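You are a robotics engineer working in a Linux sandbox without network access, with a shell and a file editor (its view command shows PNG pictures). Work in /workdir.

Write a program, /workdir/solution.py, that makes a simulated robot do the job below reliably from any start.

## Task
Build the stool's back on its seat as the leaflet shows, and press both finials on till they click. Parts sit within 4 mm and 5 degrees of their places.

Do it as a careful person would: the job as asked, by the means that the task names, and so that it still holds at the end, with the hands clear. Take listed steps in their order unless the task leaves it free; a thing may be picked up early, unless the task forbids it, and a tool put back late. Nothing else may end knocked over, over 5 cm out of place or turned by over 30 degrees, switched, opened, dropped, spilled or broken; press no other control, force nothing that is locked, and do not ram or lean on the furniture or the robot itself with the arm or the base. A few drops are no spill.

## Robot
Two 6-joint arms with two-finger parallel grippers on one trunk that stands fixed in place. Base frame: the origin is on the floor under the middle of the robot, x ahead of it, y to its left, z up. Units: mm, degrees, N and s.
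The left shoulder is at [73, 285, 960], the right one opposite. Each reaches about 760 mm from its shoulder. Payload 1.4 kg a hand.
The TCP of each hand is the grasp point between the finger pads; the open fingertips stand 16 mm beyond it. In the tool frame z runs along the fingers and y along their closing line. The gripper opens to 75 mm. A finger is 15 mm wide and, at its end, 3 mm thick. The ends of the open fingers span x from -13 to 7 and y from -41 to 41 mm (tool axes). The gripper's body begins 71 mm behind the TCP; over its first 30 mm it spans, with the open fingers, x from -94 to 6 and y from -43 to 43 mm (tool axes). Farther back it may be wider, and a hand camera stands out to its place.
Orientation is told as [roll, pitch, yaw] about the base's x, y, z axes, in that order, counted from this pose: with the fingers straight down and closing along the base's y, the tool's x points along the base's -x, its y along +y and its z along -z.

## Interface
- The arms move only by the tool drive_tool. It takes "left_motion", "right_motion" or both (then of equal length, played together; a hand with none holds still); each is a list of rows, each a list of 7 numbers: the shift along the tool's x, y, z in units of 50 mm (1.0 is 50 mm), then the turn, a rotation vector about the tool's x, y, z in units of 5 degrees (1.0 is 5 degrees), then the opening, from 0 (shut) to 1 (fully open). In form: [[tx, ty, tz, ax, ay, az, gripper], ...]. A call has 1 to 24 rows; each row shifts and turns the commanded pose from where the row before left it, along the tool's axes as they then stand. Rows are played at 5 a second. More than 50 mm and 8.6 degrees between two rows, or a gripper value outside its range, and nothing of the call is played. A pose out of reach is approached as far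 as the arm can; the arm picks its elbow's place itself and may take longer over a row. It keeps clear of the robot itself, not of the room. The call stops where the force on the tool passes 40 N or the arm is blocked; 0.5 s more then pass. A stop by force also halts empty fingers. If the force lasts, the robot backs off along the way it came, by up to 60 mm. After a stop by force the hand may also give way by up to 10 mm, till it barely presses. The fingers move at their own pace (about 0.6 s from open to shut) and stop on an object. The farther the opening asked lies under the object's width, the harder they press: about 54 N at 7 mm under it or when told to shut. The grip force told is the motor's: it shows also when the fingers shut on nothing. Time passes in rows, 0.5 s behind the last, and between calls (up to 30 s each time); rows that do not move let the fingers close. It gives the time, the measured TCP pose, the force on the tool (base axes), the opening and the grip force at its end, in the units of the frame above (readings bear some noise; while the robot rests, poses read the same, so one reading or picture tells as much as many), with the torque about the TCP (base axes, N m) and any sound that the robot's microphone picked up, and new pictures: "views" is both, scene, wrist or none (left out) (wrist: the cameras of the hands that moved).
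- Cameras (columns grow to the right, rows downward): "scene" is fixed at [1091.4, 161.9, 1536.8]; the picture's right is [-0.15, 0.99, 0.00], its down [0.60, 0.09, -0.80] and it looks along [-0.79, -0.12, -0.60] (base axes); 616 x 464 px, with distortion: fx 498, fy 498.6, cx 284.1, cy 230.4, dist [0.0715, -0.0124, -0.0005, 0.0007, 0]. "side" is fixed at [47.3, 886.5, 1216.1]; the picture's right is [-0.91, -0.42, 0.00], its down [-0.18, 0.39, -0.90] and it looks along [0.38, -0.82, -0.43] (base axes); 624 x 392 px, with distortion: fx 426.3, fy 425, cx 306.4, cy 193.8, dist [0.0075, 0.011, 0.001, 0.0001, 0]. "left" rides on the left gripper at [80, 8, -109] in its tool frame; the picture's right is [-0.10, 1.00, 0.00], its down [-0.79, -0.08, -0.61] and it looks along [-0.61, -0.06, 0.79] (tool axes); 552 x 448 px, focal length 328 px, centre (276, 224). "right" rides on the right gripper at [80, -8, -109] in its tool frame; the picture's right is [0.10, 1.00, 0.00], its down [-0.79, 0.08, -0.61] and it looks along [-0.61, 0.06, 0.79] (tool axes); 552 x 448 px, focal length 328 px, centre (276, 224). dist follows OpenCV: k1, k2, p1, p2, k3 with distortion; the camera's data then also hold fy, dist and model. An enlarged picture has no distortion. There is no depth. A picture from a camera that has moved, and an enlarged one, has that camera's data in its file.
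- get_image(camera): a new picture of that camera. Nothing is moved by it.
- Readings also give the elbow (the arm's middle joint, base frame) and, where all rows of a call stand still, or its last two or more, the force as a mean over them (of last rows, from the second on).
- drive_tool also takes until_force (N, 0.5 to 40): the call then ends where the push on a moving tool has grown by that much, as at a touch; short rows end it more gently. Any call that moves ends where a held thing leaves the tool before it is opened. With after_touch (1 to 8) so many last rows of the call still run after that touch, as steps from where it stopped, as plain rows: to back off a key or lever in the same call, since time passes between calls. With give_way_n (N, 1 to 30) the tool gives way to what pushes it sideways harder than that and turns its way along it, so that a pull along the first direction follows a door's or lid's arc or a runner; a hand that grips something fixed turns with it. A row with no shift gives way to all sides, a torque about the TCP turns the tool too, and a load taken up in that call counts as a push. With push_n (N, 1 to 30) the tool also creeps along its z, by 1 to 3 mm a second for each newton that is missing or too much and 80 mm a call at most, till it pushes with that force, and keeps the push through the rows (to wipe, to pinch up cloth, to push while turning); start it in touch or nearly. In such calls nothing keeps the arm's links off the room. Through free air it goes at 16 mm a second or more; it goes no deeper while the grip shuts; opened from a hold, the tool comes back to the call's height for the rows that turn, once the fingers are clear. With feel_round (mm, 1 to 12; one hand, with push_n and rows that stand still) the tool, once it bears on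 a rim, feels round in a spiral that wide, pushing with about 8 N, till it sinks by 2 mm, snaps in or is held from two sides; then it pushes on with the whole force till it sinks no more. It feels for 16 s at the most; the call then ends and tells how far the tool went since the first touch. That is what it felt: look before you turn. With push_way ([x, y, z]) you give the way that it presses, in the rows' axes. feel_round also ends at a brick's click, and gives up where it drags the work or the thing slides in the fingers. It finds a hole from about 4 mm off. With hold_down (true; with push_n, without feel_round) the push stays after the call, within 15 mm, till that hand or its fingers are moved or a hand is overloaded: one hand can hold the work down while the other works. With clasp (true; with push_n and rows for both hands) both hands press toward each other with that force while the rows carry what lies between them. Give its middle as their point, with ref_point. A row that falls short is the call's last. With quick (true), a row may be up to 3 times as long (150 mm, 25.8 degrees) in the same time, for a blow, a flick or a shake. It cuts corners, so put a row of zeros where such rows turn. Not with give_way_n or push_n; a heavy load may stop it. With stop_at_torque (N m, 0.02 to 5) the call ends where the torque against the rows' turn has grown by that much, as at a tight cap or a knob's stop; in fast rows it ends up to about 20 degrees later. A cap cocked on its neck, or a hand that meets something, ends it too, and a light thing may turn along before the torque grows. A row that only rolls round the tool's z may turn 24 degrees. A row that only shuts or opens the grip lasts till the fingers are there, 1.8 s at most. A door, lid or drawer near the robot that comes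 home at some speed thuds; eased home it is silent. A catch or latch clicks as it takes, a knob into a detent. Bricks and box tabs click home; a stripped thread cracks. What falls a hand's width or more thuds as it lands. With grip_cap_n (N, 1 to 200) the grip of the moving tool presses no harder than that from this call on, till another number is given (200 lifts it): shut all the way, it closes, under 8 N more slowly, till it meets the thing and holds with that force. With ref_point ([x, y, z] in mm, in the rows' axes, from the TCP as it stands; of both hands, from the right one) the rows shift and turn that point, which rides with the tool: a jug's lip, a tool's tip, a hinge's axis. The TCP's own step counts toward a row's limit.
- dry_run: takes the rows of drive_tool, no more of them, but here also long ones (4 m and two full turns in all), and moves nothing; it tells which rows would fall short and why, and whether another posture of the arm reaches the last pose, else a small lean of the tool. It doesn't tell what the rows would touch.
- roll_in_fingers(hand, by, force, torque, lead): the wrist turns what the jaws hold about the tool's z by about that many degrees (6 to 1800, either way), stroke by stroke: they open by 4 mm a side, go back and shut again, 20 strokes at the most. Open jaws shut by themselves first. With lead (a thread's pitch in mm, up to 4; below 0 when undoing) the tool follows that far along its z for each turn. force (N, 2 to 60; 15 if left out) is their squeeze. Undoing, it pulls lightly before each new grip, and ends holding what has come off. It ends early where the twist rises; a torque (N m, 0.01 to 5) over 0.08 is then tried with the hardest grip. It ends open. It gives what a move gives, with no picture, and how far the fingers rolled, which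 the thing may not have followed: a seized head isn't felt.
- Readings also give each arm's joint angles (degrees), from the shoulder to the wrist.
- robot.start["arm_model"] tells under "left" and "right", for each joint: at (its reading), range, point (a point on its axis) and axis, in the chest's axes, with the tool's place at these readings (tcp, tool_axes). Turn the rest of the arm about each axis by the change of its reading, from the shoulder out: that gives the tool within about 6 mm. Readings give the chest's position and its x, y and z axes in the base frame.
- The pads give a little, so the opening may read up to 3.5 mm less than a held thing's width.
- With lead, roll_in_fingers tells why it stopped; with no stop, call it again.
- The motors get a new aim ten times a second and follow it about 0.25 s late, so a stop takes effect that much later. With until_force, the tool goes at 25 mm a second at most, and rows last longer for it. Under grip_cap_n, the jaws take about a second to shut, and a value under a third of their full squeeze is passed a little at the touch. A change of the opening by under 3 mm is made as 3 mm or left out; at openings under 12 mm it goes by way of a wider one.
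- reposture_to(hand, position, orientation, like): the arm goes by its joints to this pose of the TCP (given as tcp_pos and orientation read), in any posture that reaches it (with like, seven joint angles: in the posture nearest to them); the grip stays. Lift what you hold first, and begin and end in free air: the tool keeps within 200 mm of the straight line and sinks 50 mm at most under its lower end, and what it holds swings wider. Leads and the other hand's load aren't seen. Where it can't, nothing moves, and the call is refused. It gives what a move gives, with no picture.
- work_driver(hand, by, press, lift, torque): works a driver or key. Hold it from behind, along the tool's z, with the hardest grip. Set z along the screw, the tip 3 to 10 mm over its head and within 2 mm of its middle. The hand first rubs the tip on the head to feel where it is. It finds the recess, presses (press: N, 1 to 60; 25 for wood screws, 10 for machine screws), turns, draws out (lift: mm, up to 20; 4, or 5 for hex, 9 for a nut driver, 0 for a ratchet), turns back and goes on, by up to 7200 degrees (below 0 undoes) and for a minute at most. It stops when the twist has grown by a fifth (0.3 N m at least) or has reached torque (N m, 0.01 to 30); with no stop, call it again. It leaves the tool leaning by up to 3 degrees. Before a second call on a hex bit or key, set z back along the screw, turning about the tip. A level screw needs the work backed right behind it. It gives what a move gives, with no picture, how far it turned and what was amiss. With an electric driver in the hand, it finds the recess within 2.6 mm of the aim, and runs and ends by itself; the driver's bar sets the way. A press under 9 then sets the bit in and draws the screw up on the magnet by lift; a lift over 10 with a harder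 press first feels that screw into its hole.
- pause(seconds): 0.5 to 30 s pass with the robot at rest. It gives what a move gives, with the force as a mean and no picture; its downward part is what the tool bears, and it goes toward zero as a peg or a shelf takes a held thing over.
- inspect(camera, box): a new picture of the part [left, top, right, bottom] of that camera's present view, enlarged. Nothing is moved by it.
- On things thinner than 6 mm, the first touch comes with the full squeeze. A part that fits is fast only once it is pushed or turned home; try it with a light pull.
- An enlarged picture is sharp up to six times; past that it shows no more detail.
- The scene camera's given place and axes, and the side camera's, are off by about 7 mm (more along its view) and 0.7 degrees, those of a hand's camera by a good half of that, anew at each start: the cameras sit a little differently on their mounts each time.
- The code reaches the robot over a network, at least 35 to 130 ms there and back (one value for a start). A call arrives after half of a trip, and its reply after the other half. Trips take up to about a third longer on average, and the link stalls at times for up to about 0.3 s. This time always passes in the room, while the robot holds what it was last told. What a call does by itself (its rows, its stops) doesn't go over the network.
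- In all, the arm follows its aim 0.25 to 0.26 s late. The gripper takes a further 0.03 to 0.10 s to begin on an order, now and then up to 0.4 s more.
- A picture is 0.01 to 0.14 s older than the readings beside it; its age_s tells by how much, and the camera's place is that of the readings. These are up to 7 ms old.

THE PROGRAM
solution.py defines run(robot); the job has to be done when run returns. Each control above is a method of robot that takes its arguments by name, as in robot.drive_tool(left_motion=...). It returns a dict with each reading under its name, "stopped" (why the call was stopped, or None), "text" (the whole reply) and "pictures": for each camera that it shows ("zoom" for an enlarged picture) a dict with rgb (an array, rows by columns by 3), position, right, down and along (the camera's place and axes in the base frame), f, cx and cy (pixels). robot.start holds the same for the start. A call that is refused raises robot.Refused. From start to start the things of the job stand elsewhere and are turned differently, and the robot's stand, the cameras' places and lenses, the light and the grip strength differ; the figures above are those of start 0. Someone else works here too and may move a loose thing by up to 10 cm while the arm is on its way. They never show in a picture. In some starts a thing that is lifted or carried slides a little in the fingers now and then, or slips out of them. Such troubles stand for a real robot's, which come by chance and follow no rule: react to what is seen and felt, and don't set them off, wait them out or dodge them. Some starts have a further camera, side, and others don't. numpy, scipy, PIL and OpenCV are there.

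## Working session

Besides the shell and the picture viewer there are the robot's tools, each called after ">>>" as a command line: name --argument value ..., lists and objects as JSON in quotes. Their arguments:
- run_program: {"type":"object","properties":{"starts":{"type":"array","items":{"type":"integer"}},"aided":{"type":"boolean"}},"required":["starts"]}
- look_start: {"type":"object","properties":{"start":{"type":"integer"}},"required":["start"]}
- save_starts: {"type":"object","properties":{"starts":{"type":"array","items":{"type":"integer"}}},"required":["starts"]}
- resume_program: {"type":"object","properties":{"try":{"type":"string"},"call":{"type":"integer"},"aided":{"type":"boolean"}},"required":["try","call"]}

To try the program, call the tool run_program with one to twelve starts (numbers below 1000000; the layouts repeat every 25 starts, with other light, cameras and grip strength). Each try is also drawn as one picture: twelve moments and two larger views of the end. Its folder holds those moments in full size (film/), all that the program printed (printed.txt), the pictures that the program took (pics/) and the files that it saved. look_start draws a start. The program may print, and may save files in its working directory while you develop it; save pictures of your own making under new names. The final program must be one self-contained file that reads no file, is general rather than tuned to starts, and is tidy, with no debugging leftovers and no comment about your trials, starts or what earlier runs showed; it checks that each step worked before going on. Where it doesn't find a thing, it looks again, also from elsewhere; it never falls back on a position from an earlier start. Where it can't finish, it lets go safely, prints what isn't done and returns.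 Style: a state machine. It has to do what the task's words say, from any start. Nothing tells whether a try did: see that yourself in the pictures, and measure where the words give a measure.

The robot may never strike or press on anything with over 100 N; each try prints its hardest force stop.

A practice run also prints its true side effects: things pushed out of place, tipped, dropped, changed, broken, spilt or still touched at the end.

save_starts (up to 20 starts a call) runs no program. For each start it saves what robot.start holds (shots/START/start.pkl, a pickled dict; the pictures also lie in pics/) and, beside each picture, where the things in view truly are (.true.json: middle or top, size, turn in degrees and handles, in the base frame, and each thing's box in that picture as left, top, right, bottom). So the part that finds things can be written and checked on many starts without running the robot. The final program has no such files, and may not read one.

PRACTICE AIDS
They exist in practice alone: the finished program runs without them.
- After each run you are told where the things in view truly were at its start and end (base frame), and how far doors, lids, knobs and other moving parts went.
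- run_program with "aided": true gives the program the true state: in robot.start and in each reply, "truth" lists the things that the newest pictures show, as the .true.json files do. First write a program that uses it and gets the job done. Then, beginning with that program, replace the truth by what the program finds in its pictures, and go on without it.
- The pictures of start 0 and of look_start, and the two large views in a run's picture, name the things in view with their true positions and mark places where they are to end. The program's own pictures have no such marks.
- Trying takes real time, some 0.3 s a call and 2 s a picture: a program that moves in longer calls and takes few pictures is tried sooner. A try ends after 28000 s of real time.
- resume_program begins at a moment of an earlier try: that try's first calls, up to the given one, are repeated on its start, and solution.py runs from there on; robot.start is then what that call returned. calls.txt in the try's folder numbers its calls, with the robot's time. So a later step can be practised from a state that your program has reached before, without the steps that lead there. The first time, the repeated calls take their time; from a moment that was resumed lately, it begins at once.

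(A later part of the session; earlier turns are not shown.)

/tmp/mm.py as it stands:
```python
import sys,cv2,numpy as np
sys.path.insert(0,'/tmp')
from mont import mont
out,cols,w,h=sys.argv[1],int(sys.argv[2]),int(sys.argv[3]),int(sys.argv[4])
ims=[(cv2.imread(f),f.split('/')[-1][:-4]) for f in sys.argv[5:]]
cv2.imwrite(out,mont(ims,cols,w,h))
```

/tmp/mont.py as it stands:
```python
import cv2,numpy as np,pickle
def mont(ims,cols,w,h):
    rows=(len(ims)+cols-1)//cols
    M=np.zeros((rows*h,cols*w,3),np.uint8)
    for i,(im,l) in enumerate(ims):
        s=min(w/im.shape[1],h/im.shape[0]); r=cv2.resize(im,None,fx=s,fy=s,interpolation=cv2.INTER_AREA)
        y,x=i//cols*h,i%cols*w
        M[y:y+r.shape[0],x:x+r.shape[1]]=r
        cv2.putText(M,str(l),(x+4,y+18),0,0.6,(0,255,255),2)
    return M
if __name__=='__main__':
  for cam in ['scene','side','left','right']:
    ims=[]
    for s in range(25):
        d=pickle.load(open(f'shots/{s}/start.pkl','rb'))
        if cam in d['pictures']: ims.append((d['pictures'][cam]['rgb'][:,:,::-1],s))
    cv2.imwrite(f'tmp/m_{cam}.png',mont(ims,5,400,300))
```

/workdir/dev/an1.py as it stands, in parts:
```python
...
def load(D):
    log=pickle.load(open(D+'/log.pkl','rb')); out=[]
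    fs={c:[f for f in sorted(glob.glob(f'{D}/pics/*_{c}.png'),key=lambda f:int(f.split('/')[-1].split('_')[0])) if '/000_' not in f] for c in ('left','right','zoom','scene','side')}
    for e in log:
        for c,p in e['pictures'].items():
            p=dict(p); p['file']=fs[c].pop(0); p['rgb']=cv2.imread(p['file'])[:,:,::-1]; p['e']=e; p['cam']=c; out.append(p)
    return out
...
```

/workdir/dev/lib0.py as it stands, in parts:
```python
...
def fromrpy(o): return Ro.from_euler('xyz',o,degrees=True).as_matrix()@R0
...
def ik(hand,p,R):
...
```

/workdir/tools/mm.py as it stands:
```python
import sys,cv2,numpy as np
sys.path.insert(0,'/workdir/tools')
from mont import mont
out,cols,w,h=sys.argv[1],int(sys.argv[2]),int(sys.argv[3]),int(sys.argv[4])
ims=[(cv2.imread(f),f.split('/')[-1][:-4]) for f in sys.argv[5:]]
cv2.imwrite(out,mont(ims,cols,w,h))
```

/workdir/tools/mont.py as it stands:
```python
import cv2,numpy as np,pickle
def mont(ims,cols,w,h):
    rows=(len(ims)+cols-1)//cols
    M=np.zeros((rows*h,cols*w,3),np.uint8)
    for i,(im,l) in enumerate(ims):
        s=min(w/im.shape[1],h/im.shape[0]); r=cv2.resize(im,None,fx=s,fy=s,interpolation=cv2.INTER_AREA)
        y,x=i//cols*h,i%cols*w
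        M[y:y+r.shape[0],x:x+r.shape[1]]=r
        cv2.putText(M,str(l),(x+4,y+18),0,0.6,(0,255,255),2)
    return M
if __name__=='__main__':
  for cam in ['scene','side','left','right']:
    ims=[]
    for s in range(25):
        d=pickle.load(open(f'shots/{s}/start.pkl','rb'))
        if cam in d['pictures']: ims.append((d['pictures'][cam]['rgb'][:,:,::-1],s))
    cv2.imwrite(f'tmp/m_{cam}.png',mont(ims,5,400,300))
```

View /workdir/tmp/a.png

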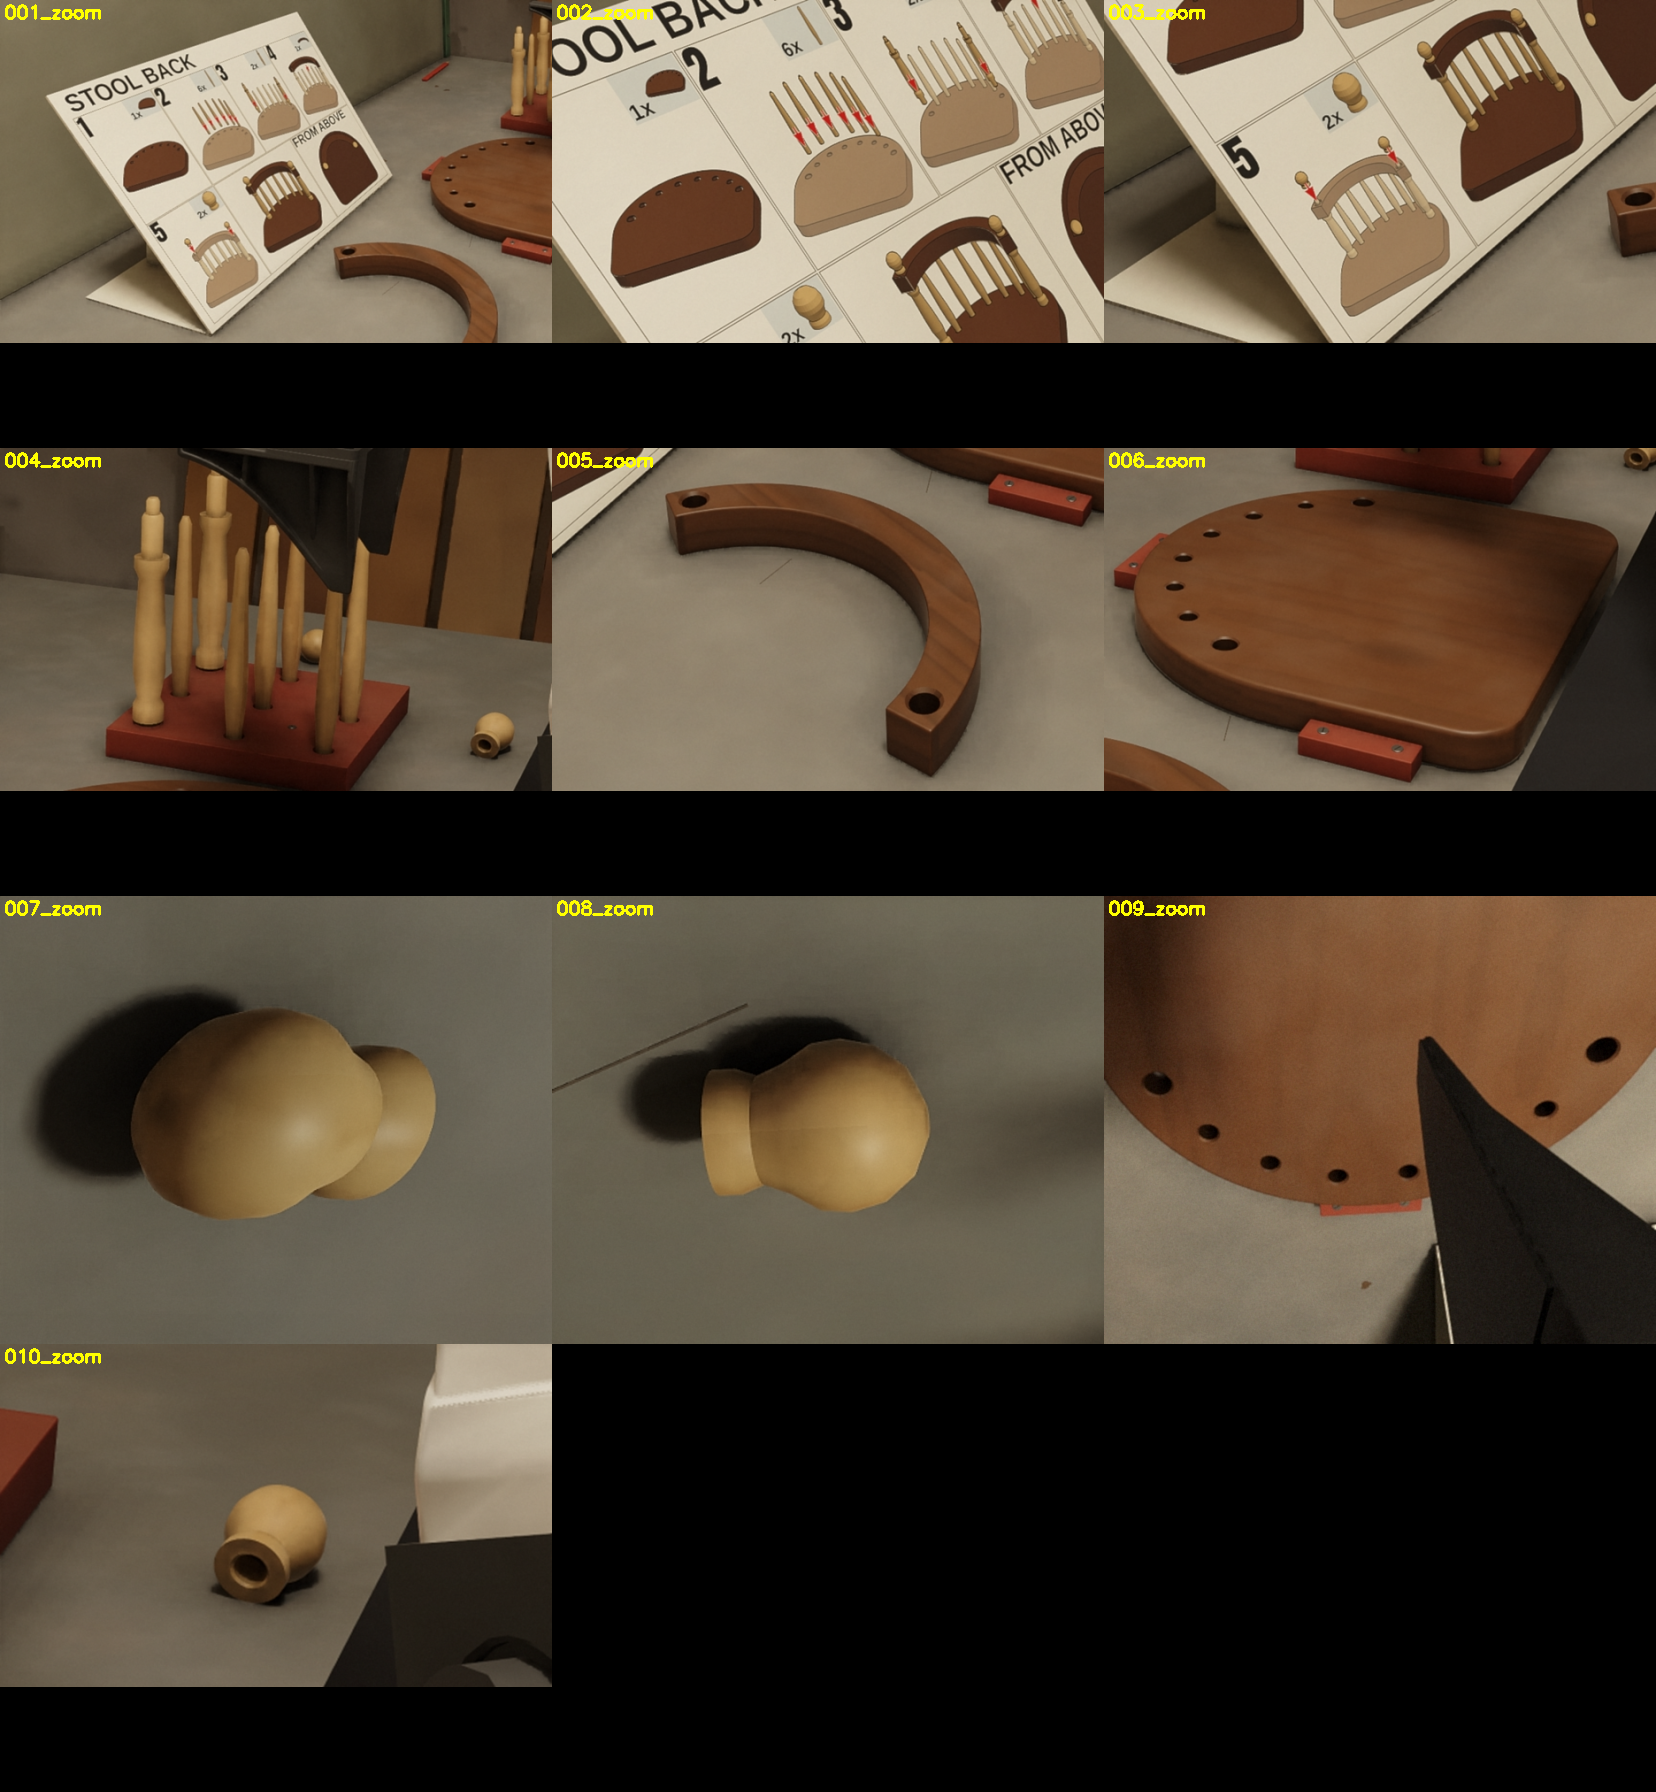

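```bash
cd /workdir; python tools/mm.py tmp/a.png 3 552 448 runs/007_start1/pics/{008_left,009_zoom,010_zoom,012_zoom,013_right,014_zoom,020_zoom,031_right,033_right}.png; cat runs/007_start1/pics/009_zoom.json; echo; cat runs/007_start1/pics/008_left.json; cat dev/e3.py
```

```text
{"position": [295.3, 292.5, 1001.5], "right": [0.9381, 0.3462, -0.0092], "down": [0.013, -0.009, 0.9999], "along": [0.346, -0.9381, -0.0129], "f": 639.9, "cx": 501.9, "cy": 319.4, "age_s": 0.094}
{"position": [295.3, 292.6, 1001.5], "right": [0.9381, 0.3462, -0.0092], "down": [0.013, -0.009, 0.9999], "along": [0.346, -0.9381, -0.0129], "f": 328.5, "cx": 276.0, "cy": 224.0, "age_s": 0.094}def run(robot):
    b=Bot(robot)
    L=lookat('left',[300,290,1000],[420,-60,1000]); print(L,ik('left',*L))
    b.go('left',[300,330,1000],pose(0,20))
    b.go('right',[260,-400,1040],pose(0,25)); b.go('right',[330,-150,1040],pose(20,25))
    b.go('left',*L)
    b.go('right',[480,-70,1000],pose(18,52),hold=2); b.call('get_image',camera='left'); b.call('inspect',camera='left',box=[20,60,300,290]); b.call('inspect',camera='side',box=[250,60,450,190])
    b.go('right',[480,-70,1000],pose(18,52),grip=0,hold=3); b.call('inspect',camera='left',box=[150,130,350,290]); b.call('get_image',camera='right'); b.call('inspect',camera='right',box=[216,150,336,250])
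    b.go('right',[450,0,1000],pose(18,52)@rot([0,0,-1.57]),hold=2); b.call('get_image',camera='left')
    b.go('right',[450,0,1000],pose(18,52)@rot([0,0,-1.57]),grip=1,hold=3); b.call('get_image',camera='left');b.call('inspect',camera='right',box=[150,130,400,330])
    b.go('right',[450,0,1000],pose(18,52),hold=2)
    b.go('right',[450,0,1000],pose(18,52)@rot([0,0,1.57]),hold=2); b.call('get_image',camera='left')
    b.go('right',[450,0,1000],pose(18,52),hold=2)
    b.go('left',[300,330,1000],pose(0,20))
    b.go('right',[380,-100,1040],pose(0,30))
    for C,T in [([230,-230,1000],[480,-300,830]),([225,-330,910],[480,-300,830])]:
        P=lookat('right',C,T); print(P,ik('right',*P))
        b.go('right',[P[0][0],P[0][1],1020],P[1]);b.go('right',*P,hold=2,views='wrist')
    b.save()
```

View /workdir/tmp/a.png

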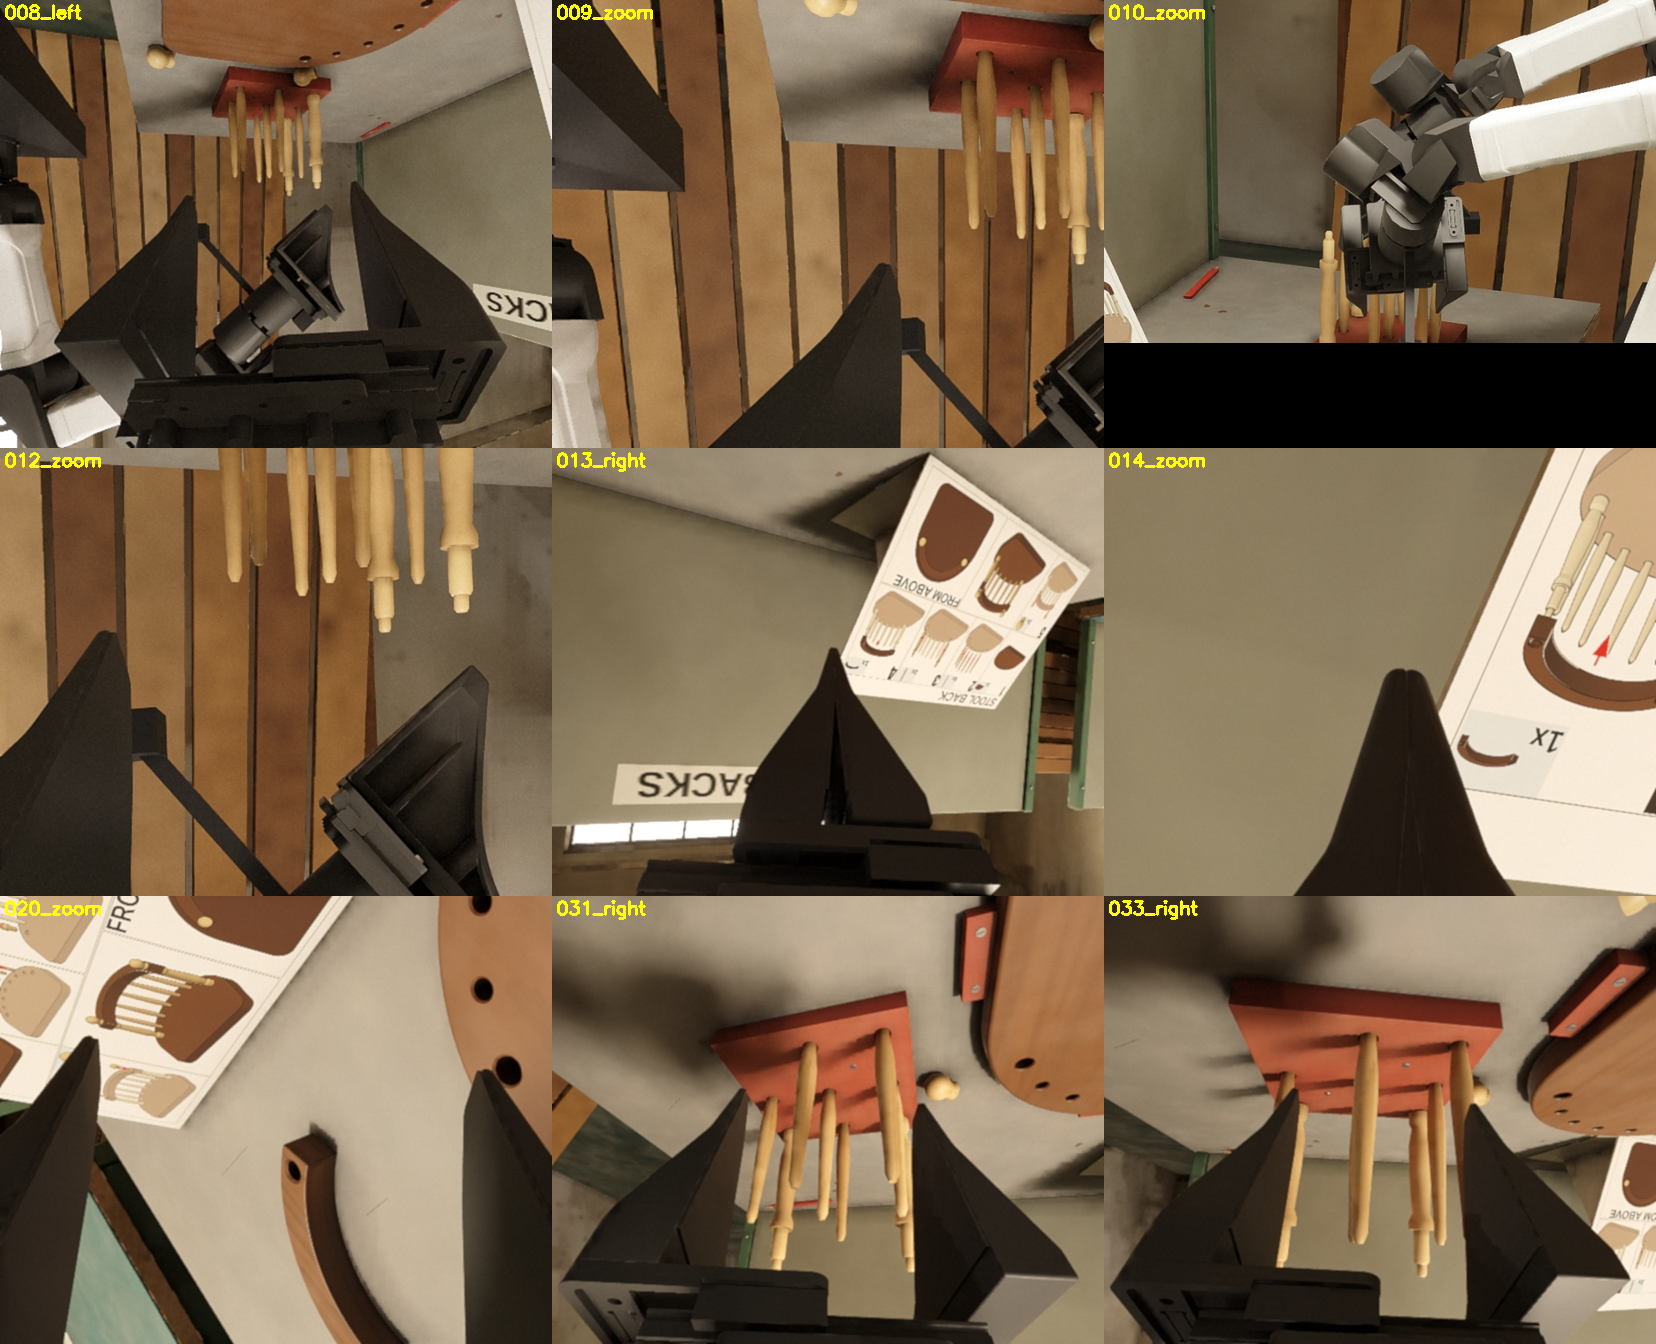

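```bash
cd /workdir; cat > dev/an5.py <<'E'
import sys,pickle,cv2,numpy as np,json
sys.path.insert(0,'tools')
from mont import mont
ims=[]
for s in range(25):
    d=pickle.load(open(f'shots/{s}/start.pkl','rb'))
    for cam in ['side']:
        rgb=d['pictures'][cam]['rgb']; T=json.load(open(f'shots/{s}/pics/000_{cam}.true.json'))['things']
        m=np.zeros(rgb.shape[:2],bool)
        for t in T:
            l,tp,r,b=t['box']; m[max(tp-3,0):b+6,max(l-4,0):r+4]=1
        c=cv2.GaussianBlur(rgb.astype(np.float32),(0,0),.7)[m]+3; c=c[c[:,0]>50]
        a=np.log(c[:,0]/c[:,1]); b=np.log(c[:,1]/c[:,2])
        H=np.histogram2d(b,a,bins=(120,160),range=((-.2,1.0),(-.2,1.4)))[0]
        im=cv2.applyColorMap((np.log1p(H)*45).clip(0,255).astype(np.uint8)[::-1],cv2.COLORMAP_INFERNO); im=cv2.resize(im,None,fx=2,fy=2,interpolation=0)
        for x in(0,.5,1): im[:,int((x+.2)*200)]=90
        for y in(0,.5): im[239-int((y+.2)*200)]=90
        ims.append((im,str(s)))
cv2.imwrite('tmp/a.png',mont(ims,5,320,240))
E
python dev/an5.py; python - <<'E'
import pickle,sys,numpy as np
sys.path.insert(0,'/workdir/dev')
from lib0 import *
np.set_printoptions(precision=4)
for h in ['left','right']:
  o=[]
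  for s in range(25):
    d=pickle.load(open(f'/workdir/shots/{s}/start.pkl','rb')); p=d['pictures'][h]; R=fromrpy(d[h+'_orientation'])
    o.append(np.r_[R.T@(np.array(p['position'])-d[h+'_tcp_pos']),(R.T@np.array([p['right'],p['down'],p['along']]).T).T.ravel(),p['f'],d['chest position'],d[h+'_tcp_pos']])
  print(np.mean(o,0),np.std(o,0))
E
```

```text
[  80.0427    7.8333 -109.2446   -0.0974    0.9953   -0.0004   -0.787    -0.0773   -0.6121   -0.6092   -0.0593    0.7908  328.5      -0.032    -0.008   959.968   272.704    25.14    975.004 ] [ 0.3443  0.2069  0.4303  0.001   0.0001  0.0011  0.0005  0.001   0.0006  0.0007  0.001   0.0005  0.      0.0968  0.1262  0.1121 12.0229 39.3686  1.3604]
[  80.1903   -7.8367 -109.0127    0.0977    0.9952   -0.0002   -0.7869    0.0771   -0.6122   -0.6093    0.0599    0.7907  328.5      -0.032    -0.008   959.968   239.812  -432.612   985.988 ] [  0.6303   0.7306   0.1774   0.001    0.0001   0.001    0.0005   0.001    0.0007   0.0006   0.001    0.0005   0.       0.0968   0.1262   0.1121  48.2491 107.1073  21.7707]Traceback (most recent call last):
  File "/workdir/dev/an5.py", line 11, in <module>
    l,tp,r,b=t['box']; m[max(tp-3,0):b+6,max(l-4,0):r+4]=1
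             ~^^^^^^^
KeyError: 'box'
```

View /workdir/tmp/a.png

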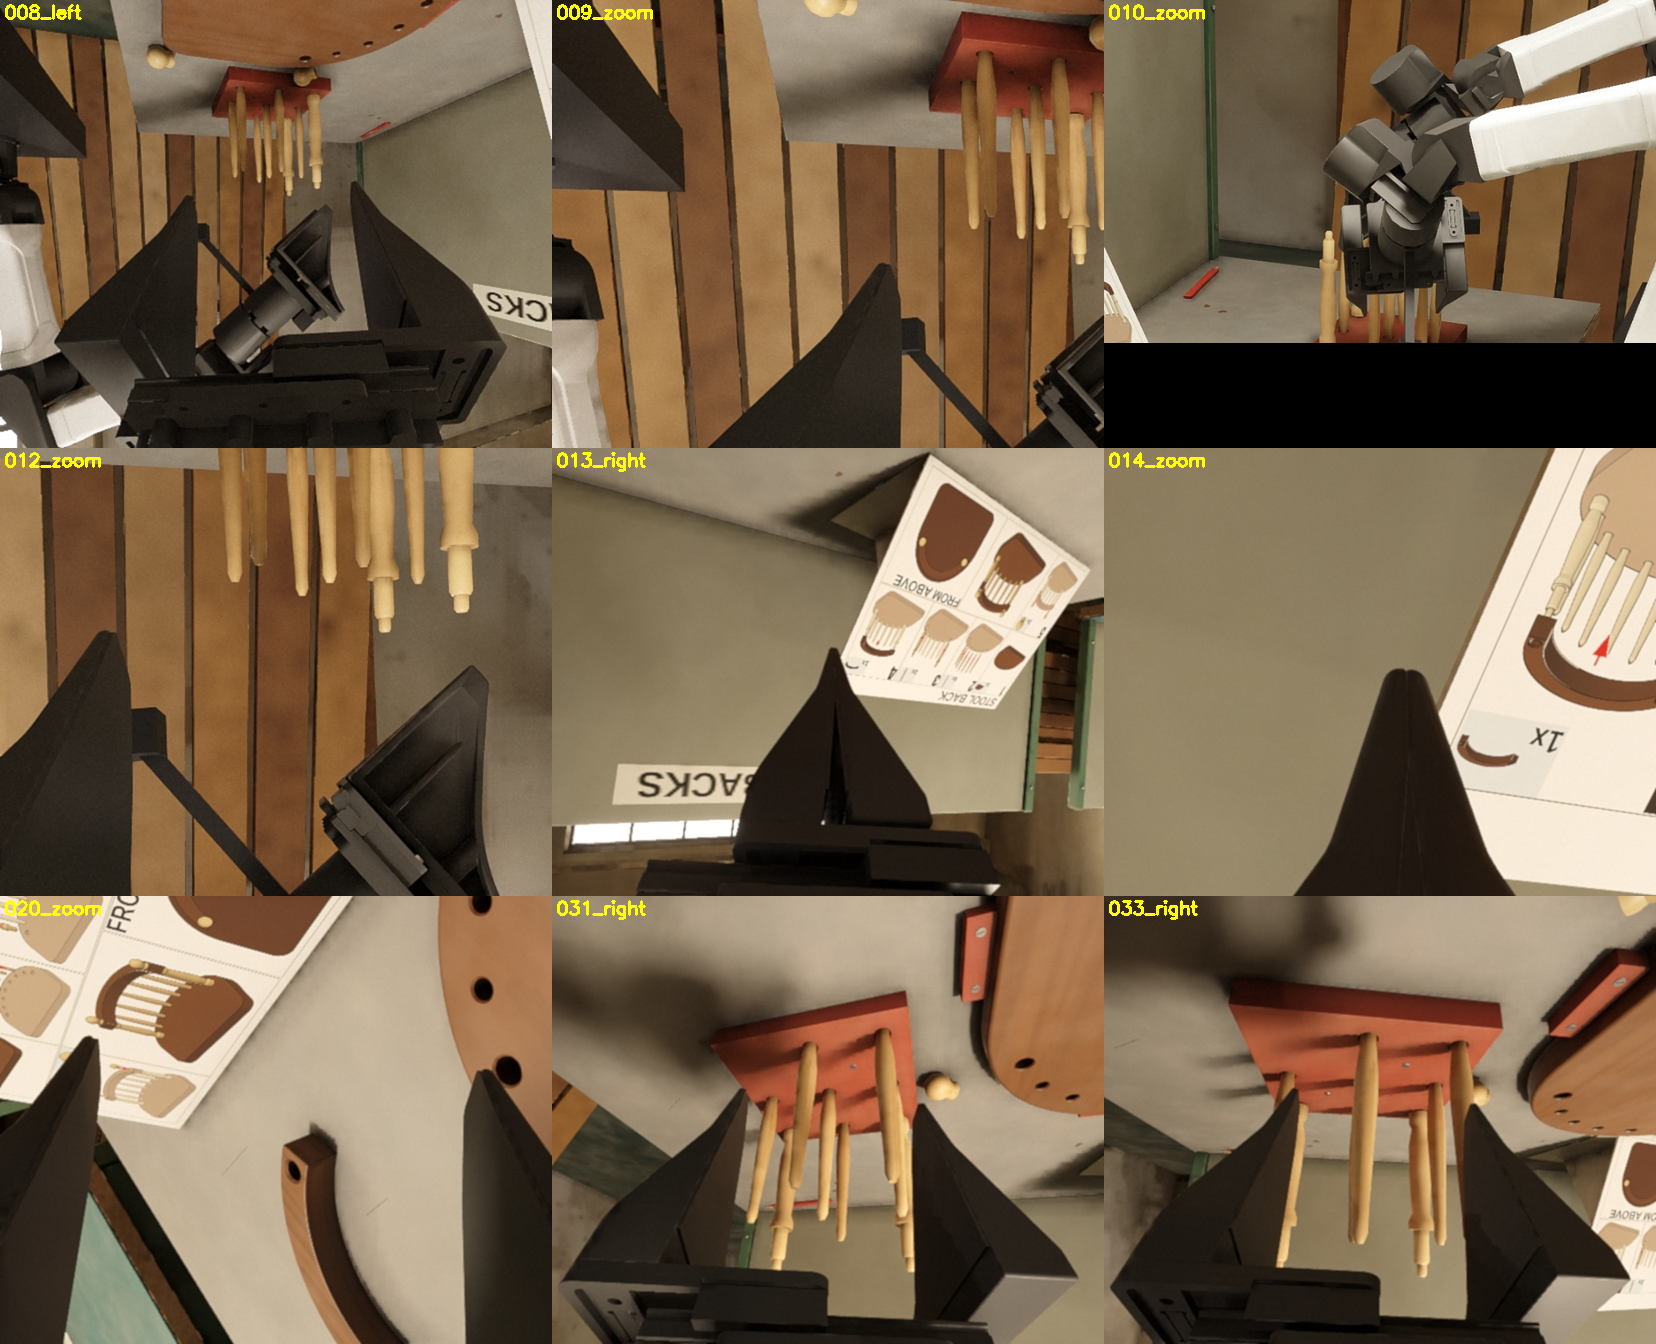

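```bash
cd /workdir; sed -i "s/for t in T:/for t in [t for t in T if 'box' in t]:/" dev/an5.py; python dev/an5.py
```

```text
(no output)
```

View /workdir/tmp/a.png

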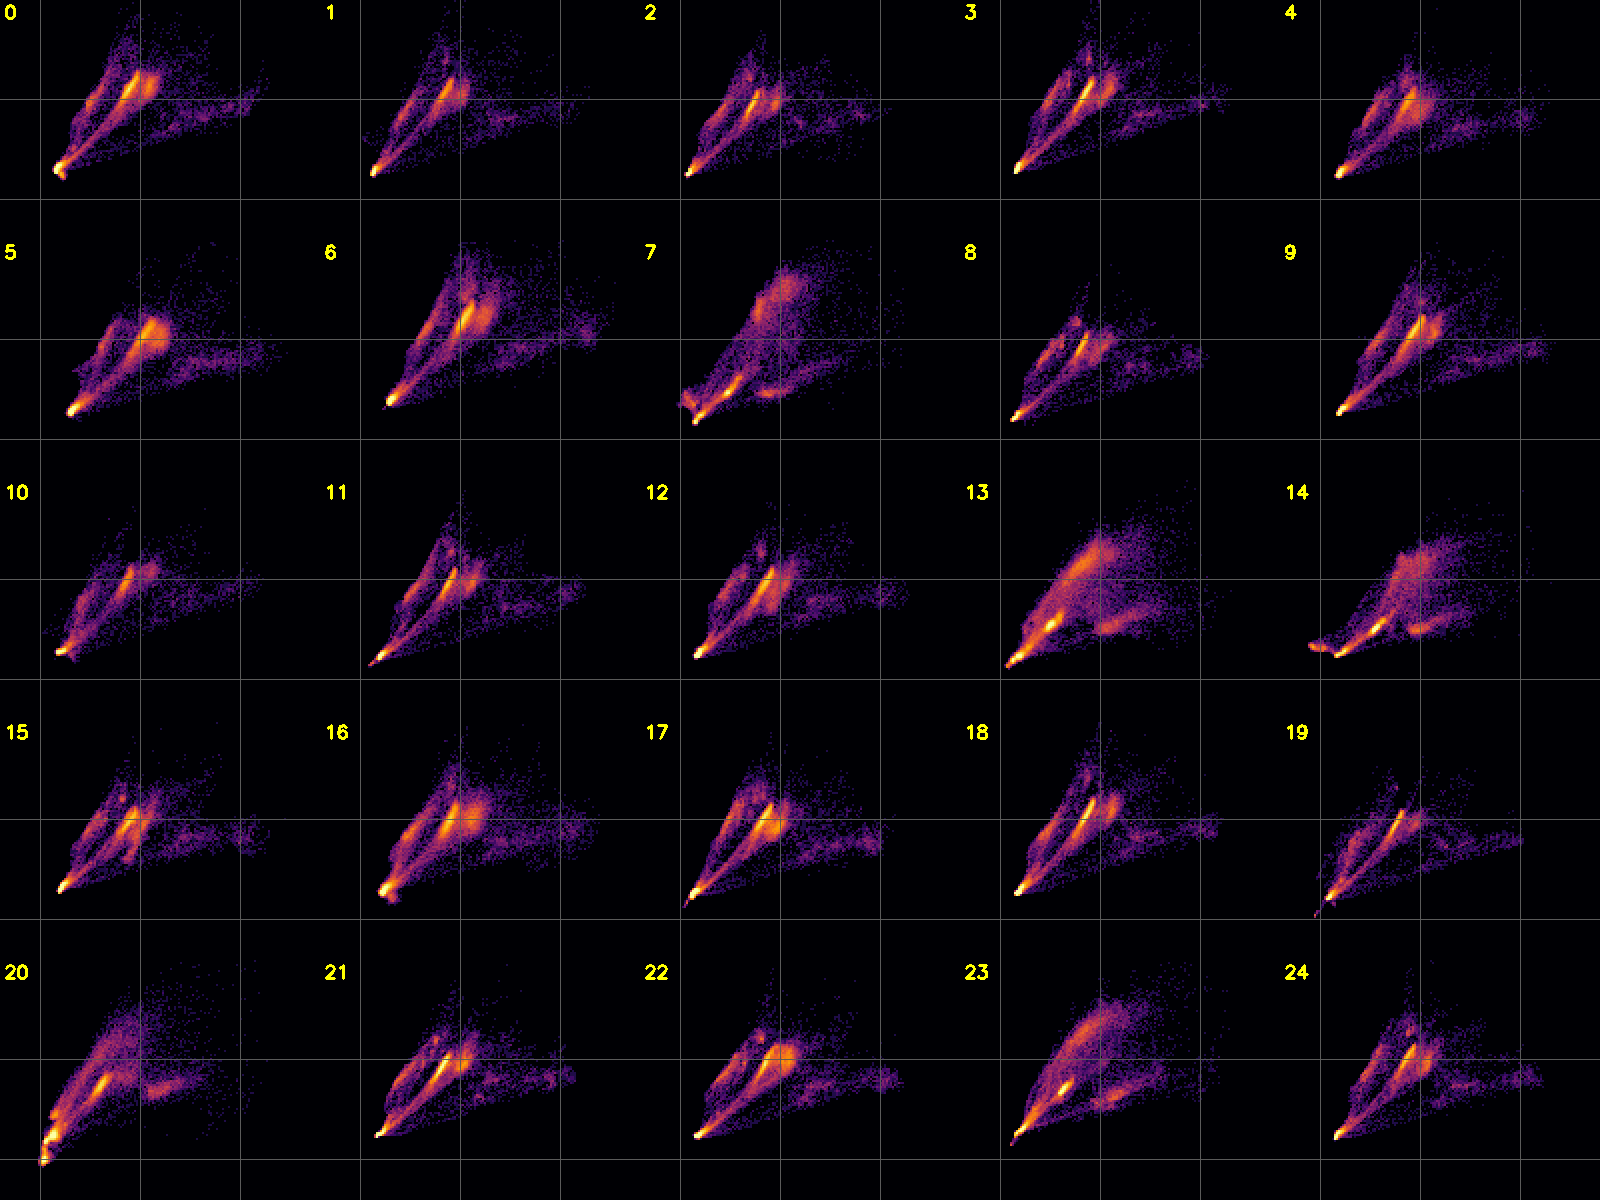

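```bash
cd /workdir; cat > dev/an6.py <<'E'
import sys,glob
sys.path.insert(0,'dev')
from lib0 import *
def load(q):
    s=np.sin(np.radians(np.cumsum(q[1:4]))); return np.array([0,.5*s[0]+.42*s[1]+.12*s[2],.75*s[1]+.25*s[2],s[2],0,0])
for D in ['runs/006_start1','runs/006_start11','runs/005_start1']:
  try: log=pickle.load(open(D+'/log.pkl','rb'))
  except Exception as e: print(D,e); continue
  for h in ['left','right']:
    rows=[];prev=None
    for e in log:
        if e['name']!='drive_tool' or h+'_motion' not in e['kw']: continue
        q=ik(h,np.array(e[h+'_tcp_pos']),fromrpy(e[h+'_orientation'])); c=ik(h,*e['cmd'][h]); m=e['kw'][h+'_motion']
        if prev is not None and c is not None and q is not None and not np.any(m[-1][:6]): rows.append(np.r_[c-q,q-prev,load(q)])
        prev=q
    A=np.array(rows); print(D,h,len(A))
    if len(A)<8: continue
    for j in range(6):
        k=(abs(A[:,6+j])>2)&(abs(A[:,j])<4); d=np.sign(A[k,6+j]); L=A[k,12+j]; X=np.c_[np.ones(k.sum()),d,L,d*abs(L)]
        w=np.linalg.solve(X.T@X+np.diag([0.01,0.01,.05,.05]),X.T@A[k,j]); print('  j',j+1,k.sum(),w,'res %.2f'%np.std(A[k,j]-X@w),'load',L.min().round(2),L.max().round(2))
E
python dev/an6.py
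```

```text
runs/006_start1 left 22
  j 1 19 [-0.02  0.18  0.    0.  ] res 0.15 load 0.0 0.0
  j 2 21 [ 0.87  1.08 -0.98 -0.09] res 0.49 load 0.24 0.81
  j 3 22 [-0.2   1.18 -0.25 -0.52] res 0.27 load 0.66 0.88
  j 4 21 [ 0.82 -0.12 -0.74  1.37] res 0.45 load 0.22 0.77
  j 5 22 [0.21 0.73 0.   0.  ] res 0.27 load 0.0 0.0
  j 6 21 [0.09 0.66 0.   0.  ] res 0.21 load 0.0 0.0
runs/006_start1 right 22
  j 1 20 [0.5  0.14 0.   0.  ] res 0.79 load 0.0 0.0
  j 2 21 [ 1.54  0.34 -2.46  1.53] res 0.83 load 0.32 0.82
  j 3 19 [-4.11  2.84  5.48 -2.59] res 1.28 load 0.65 0.89
  j 4 22 [-1.33 -0.31  2.    2.01] res 0.87 load 0.24 0.67
  j 5 16 [1.17 0.53 0.   0.  ] res 1.20 load 0.0 0.0
  j 6 18 [1.02 0.52 0.   0.  ] res 1.20 load 0.0 0.0
runs/006_start11 [Errno 2] No such file or directory: 'runs/006_start11/log.pkl'
runs/005_start1 left 0
runs/005_start1 right 3
```

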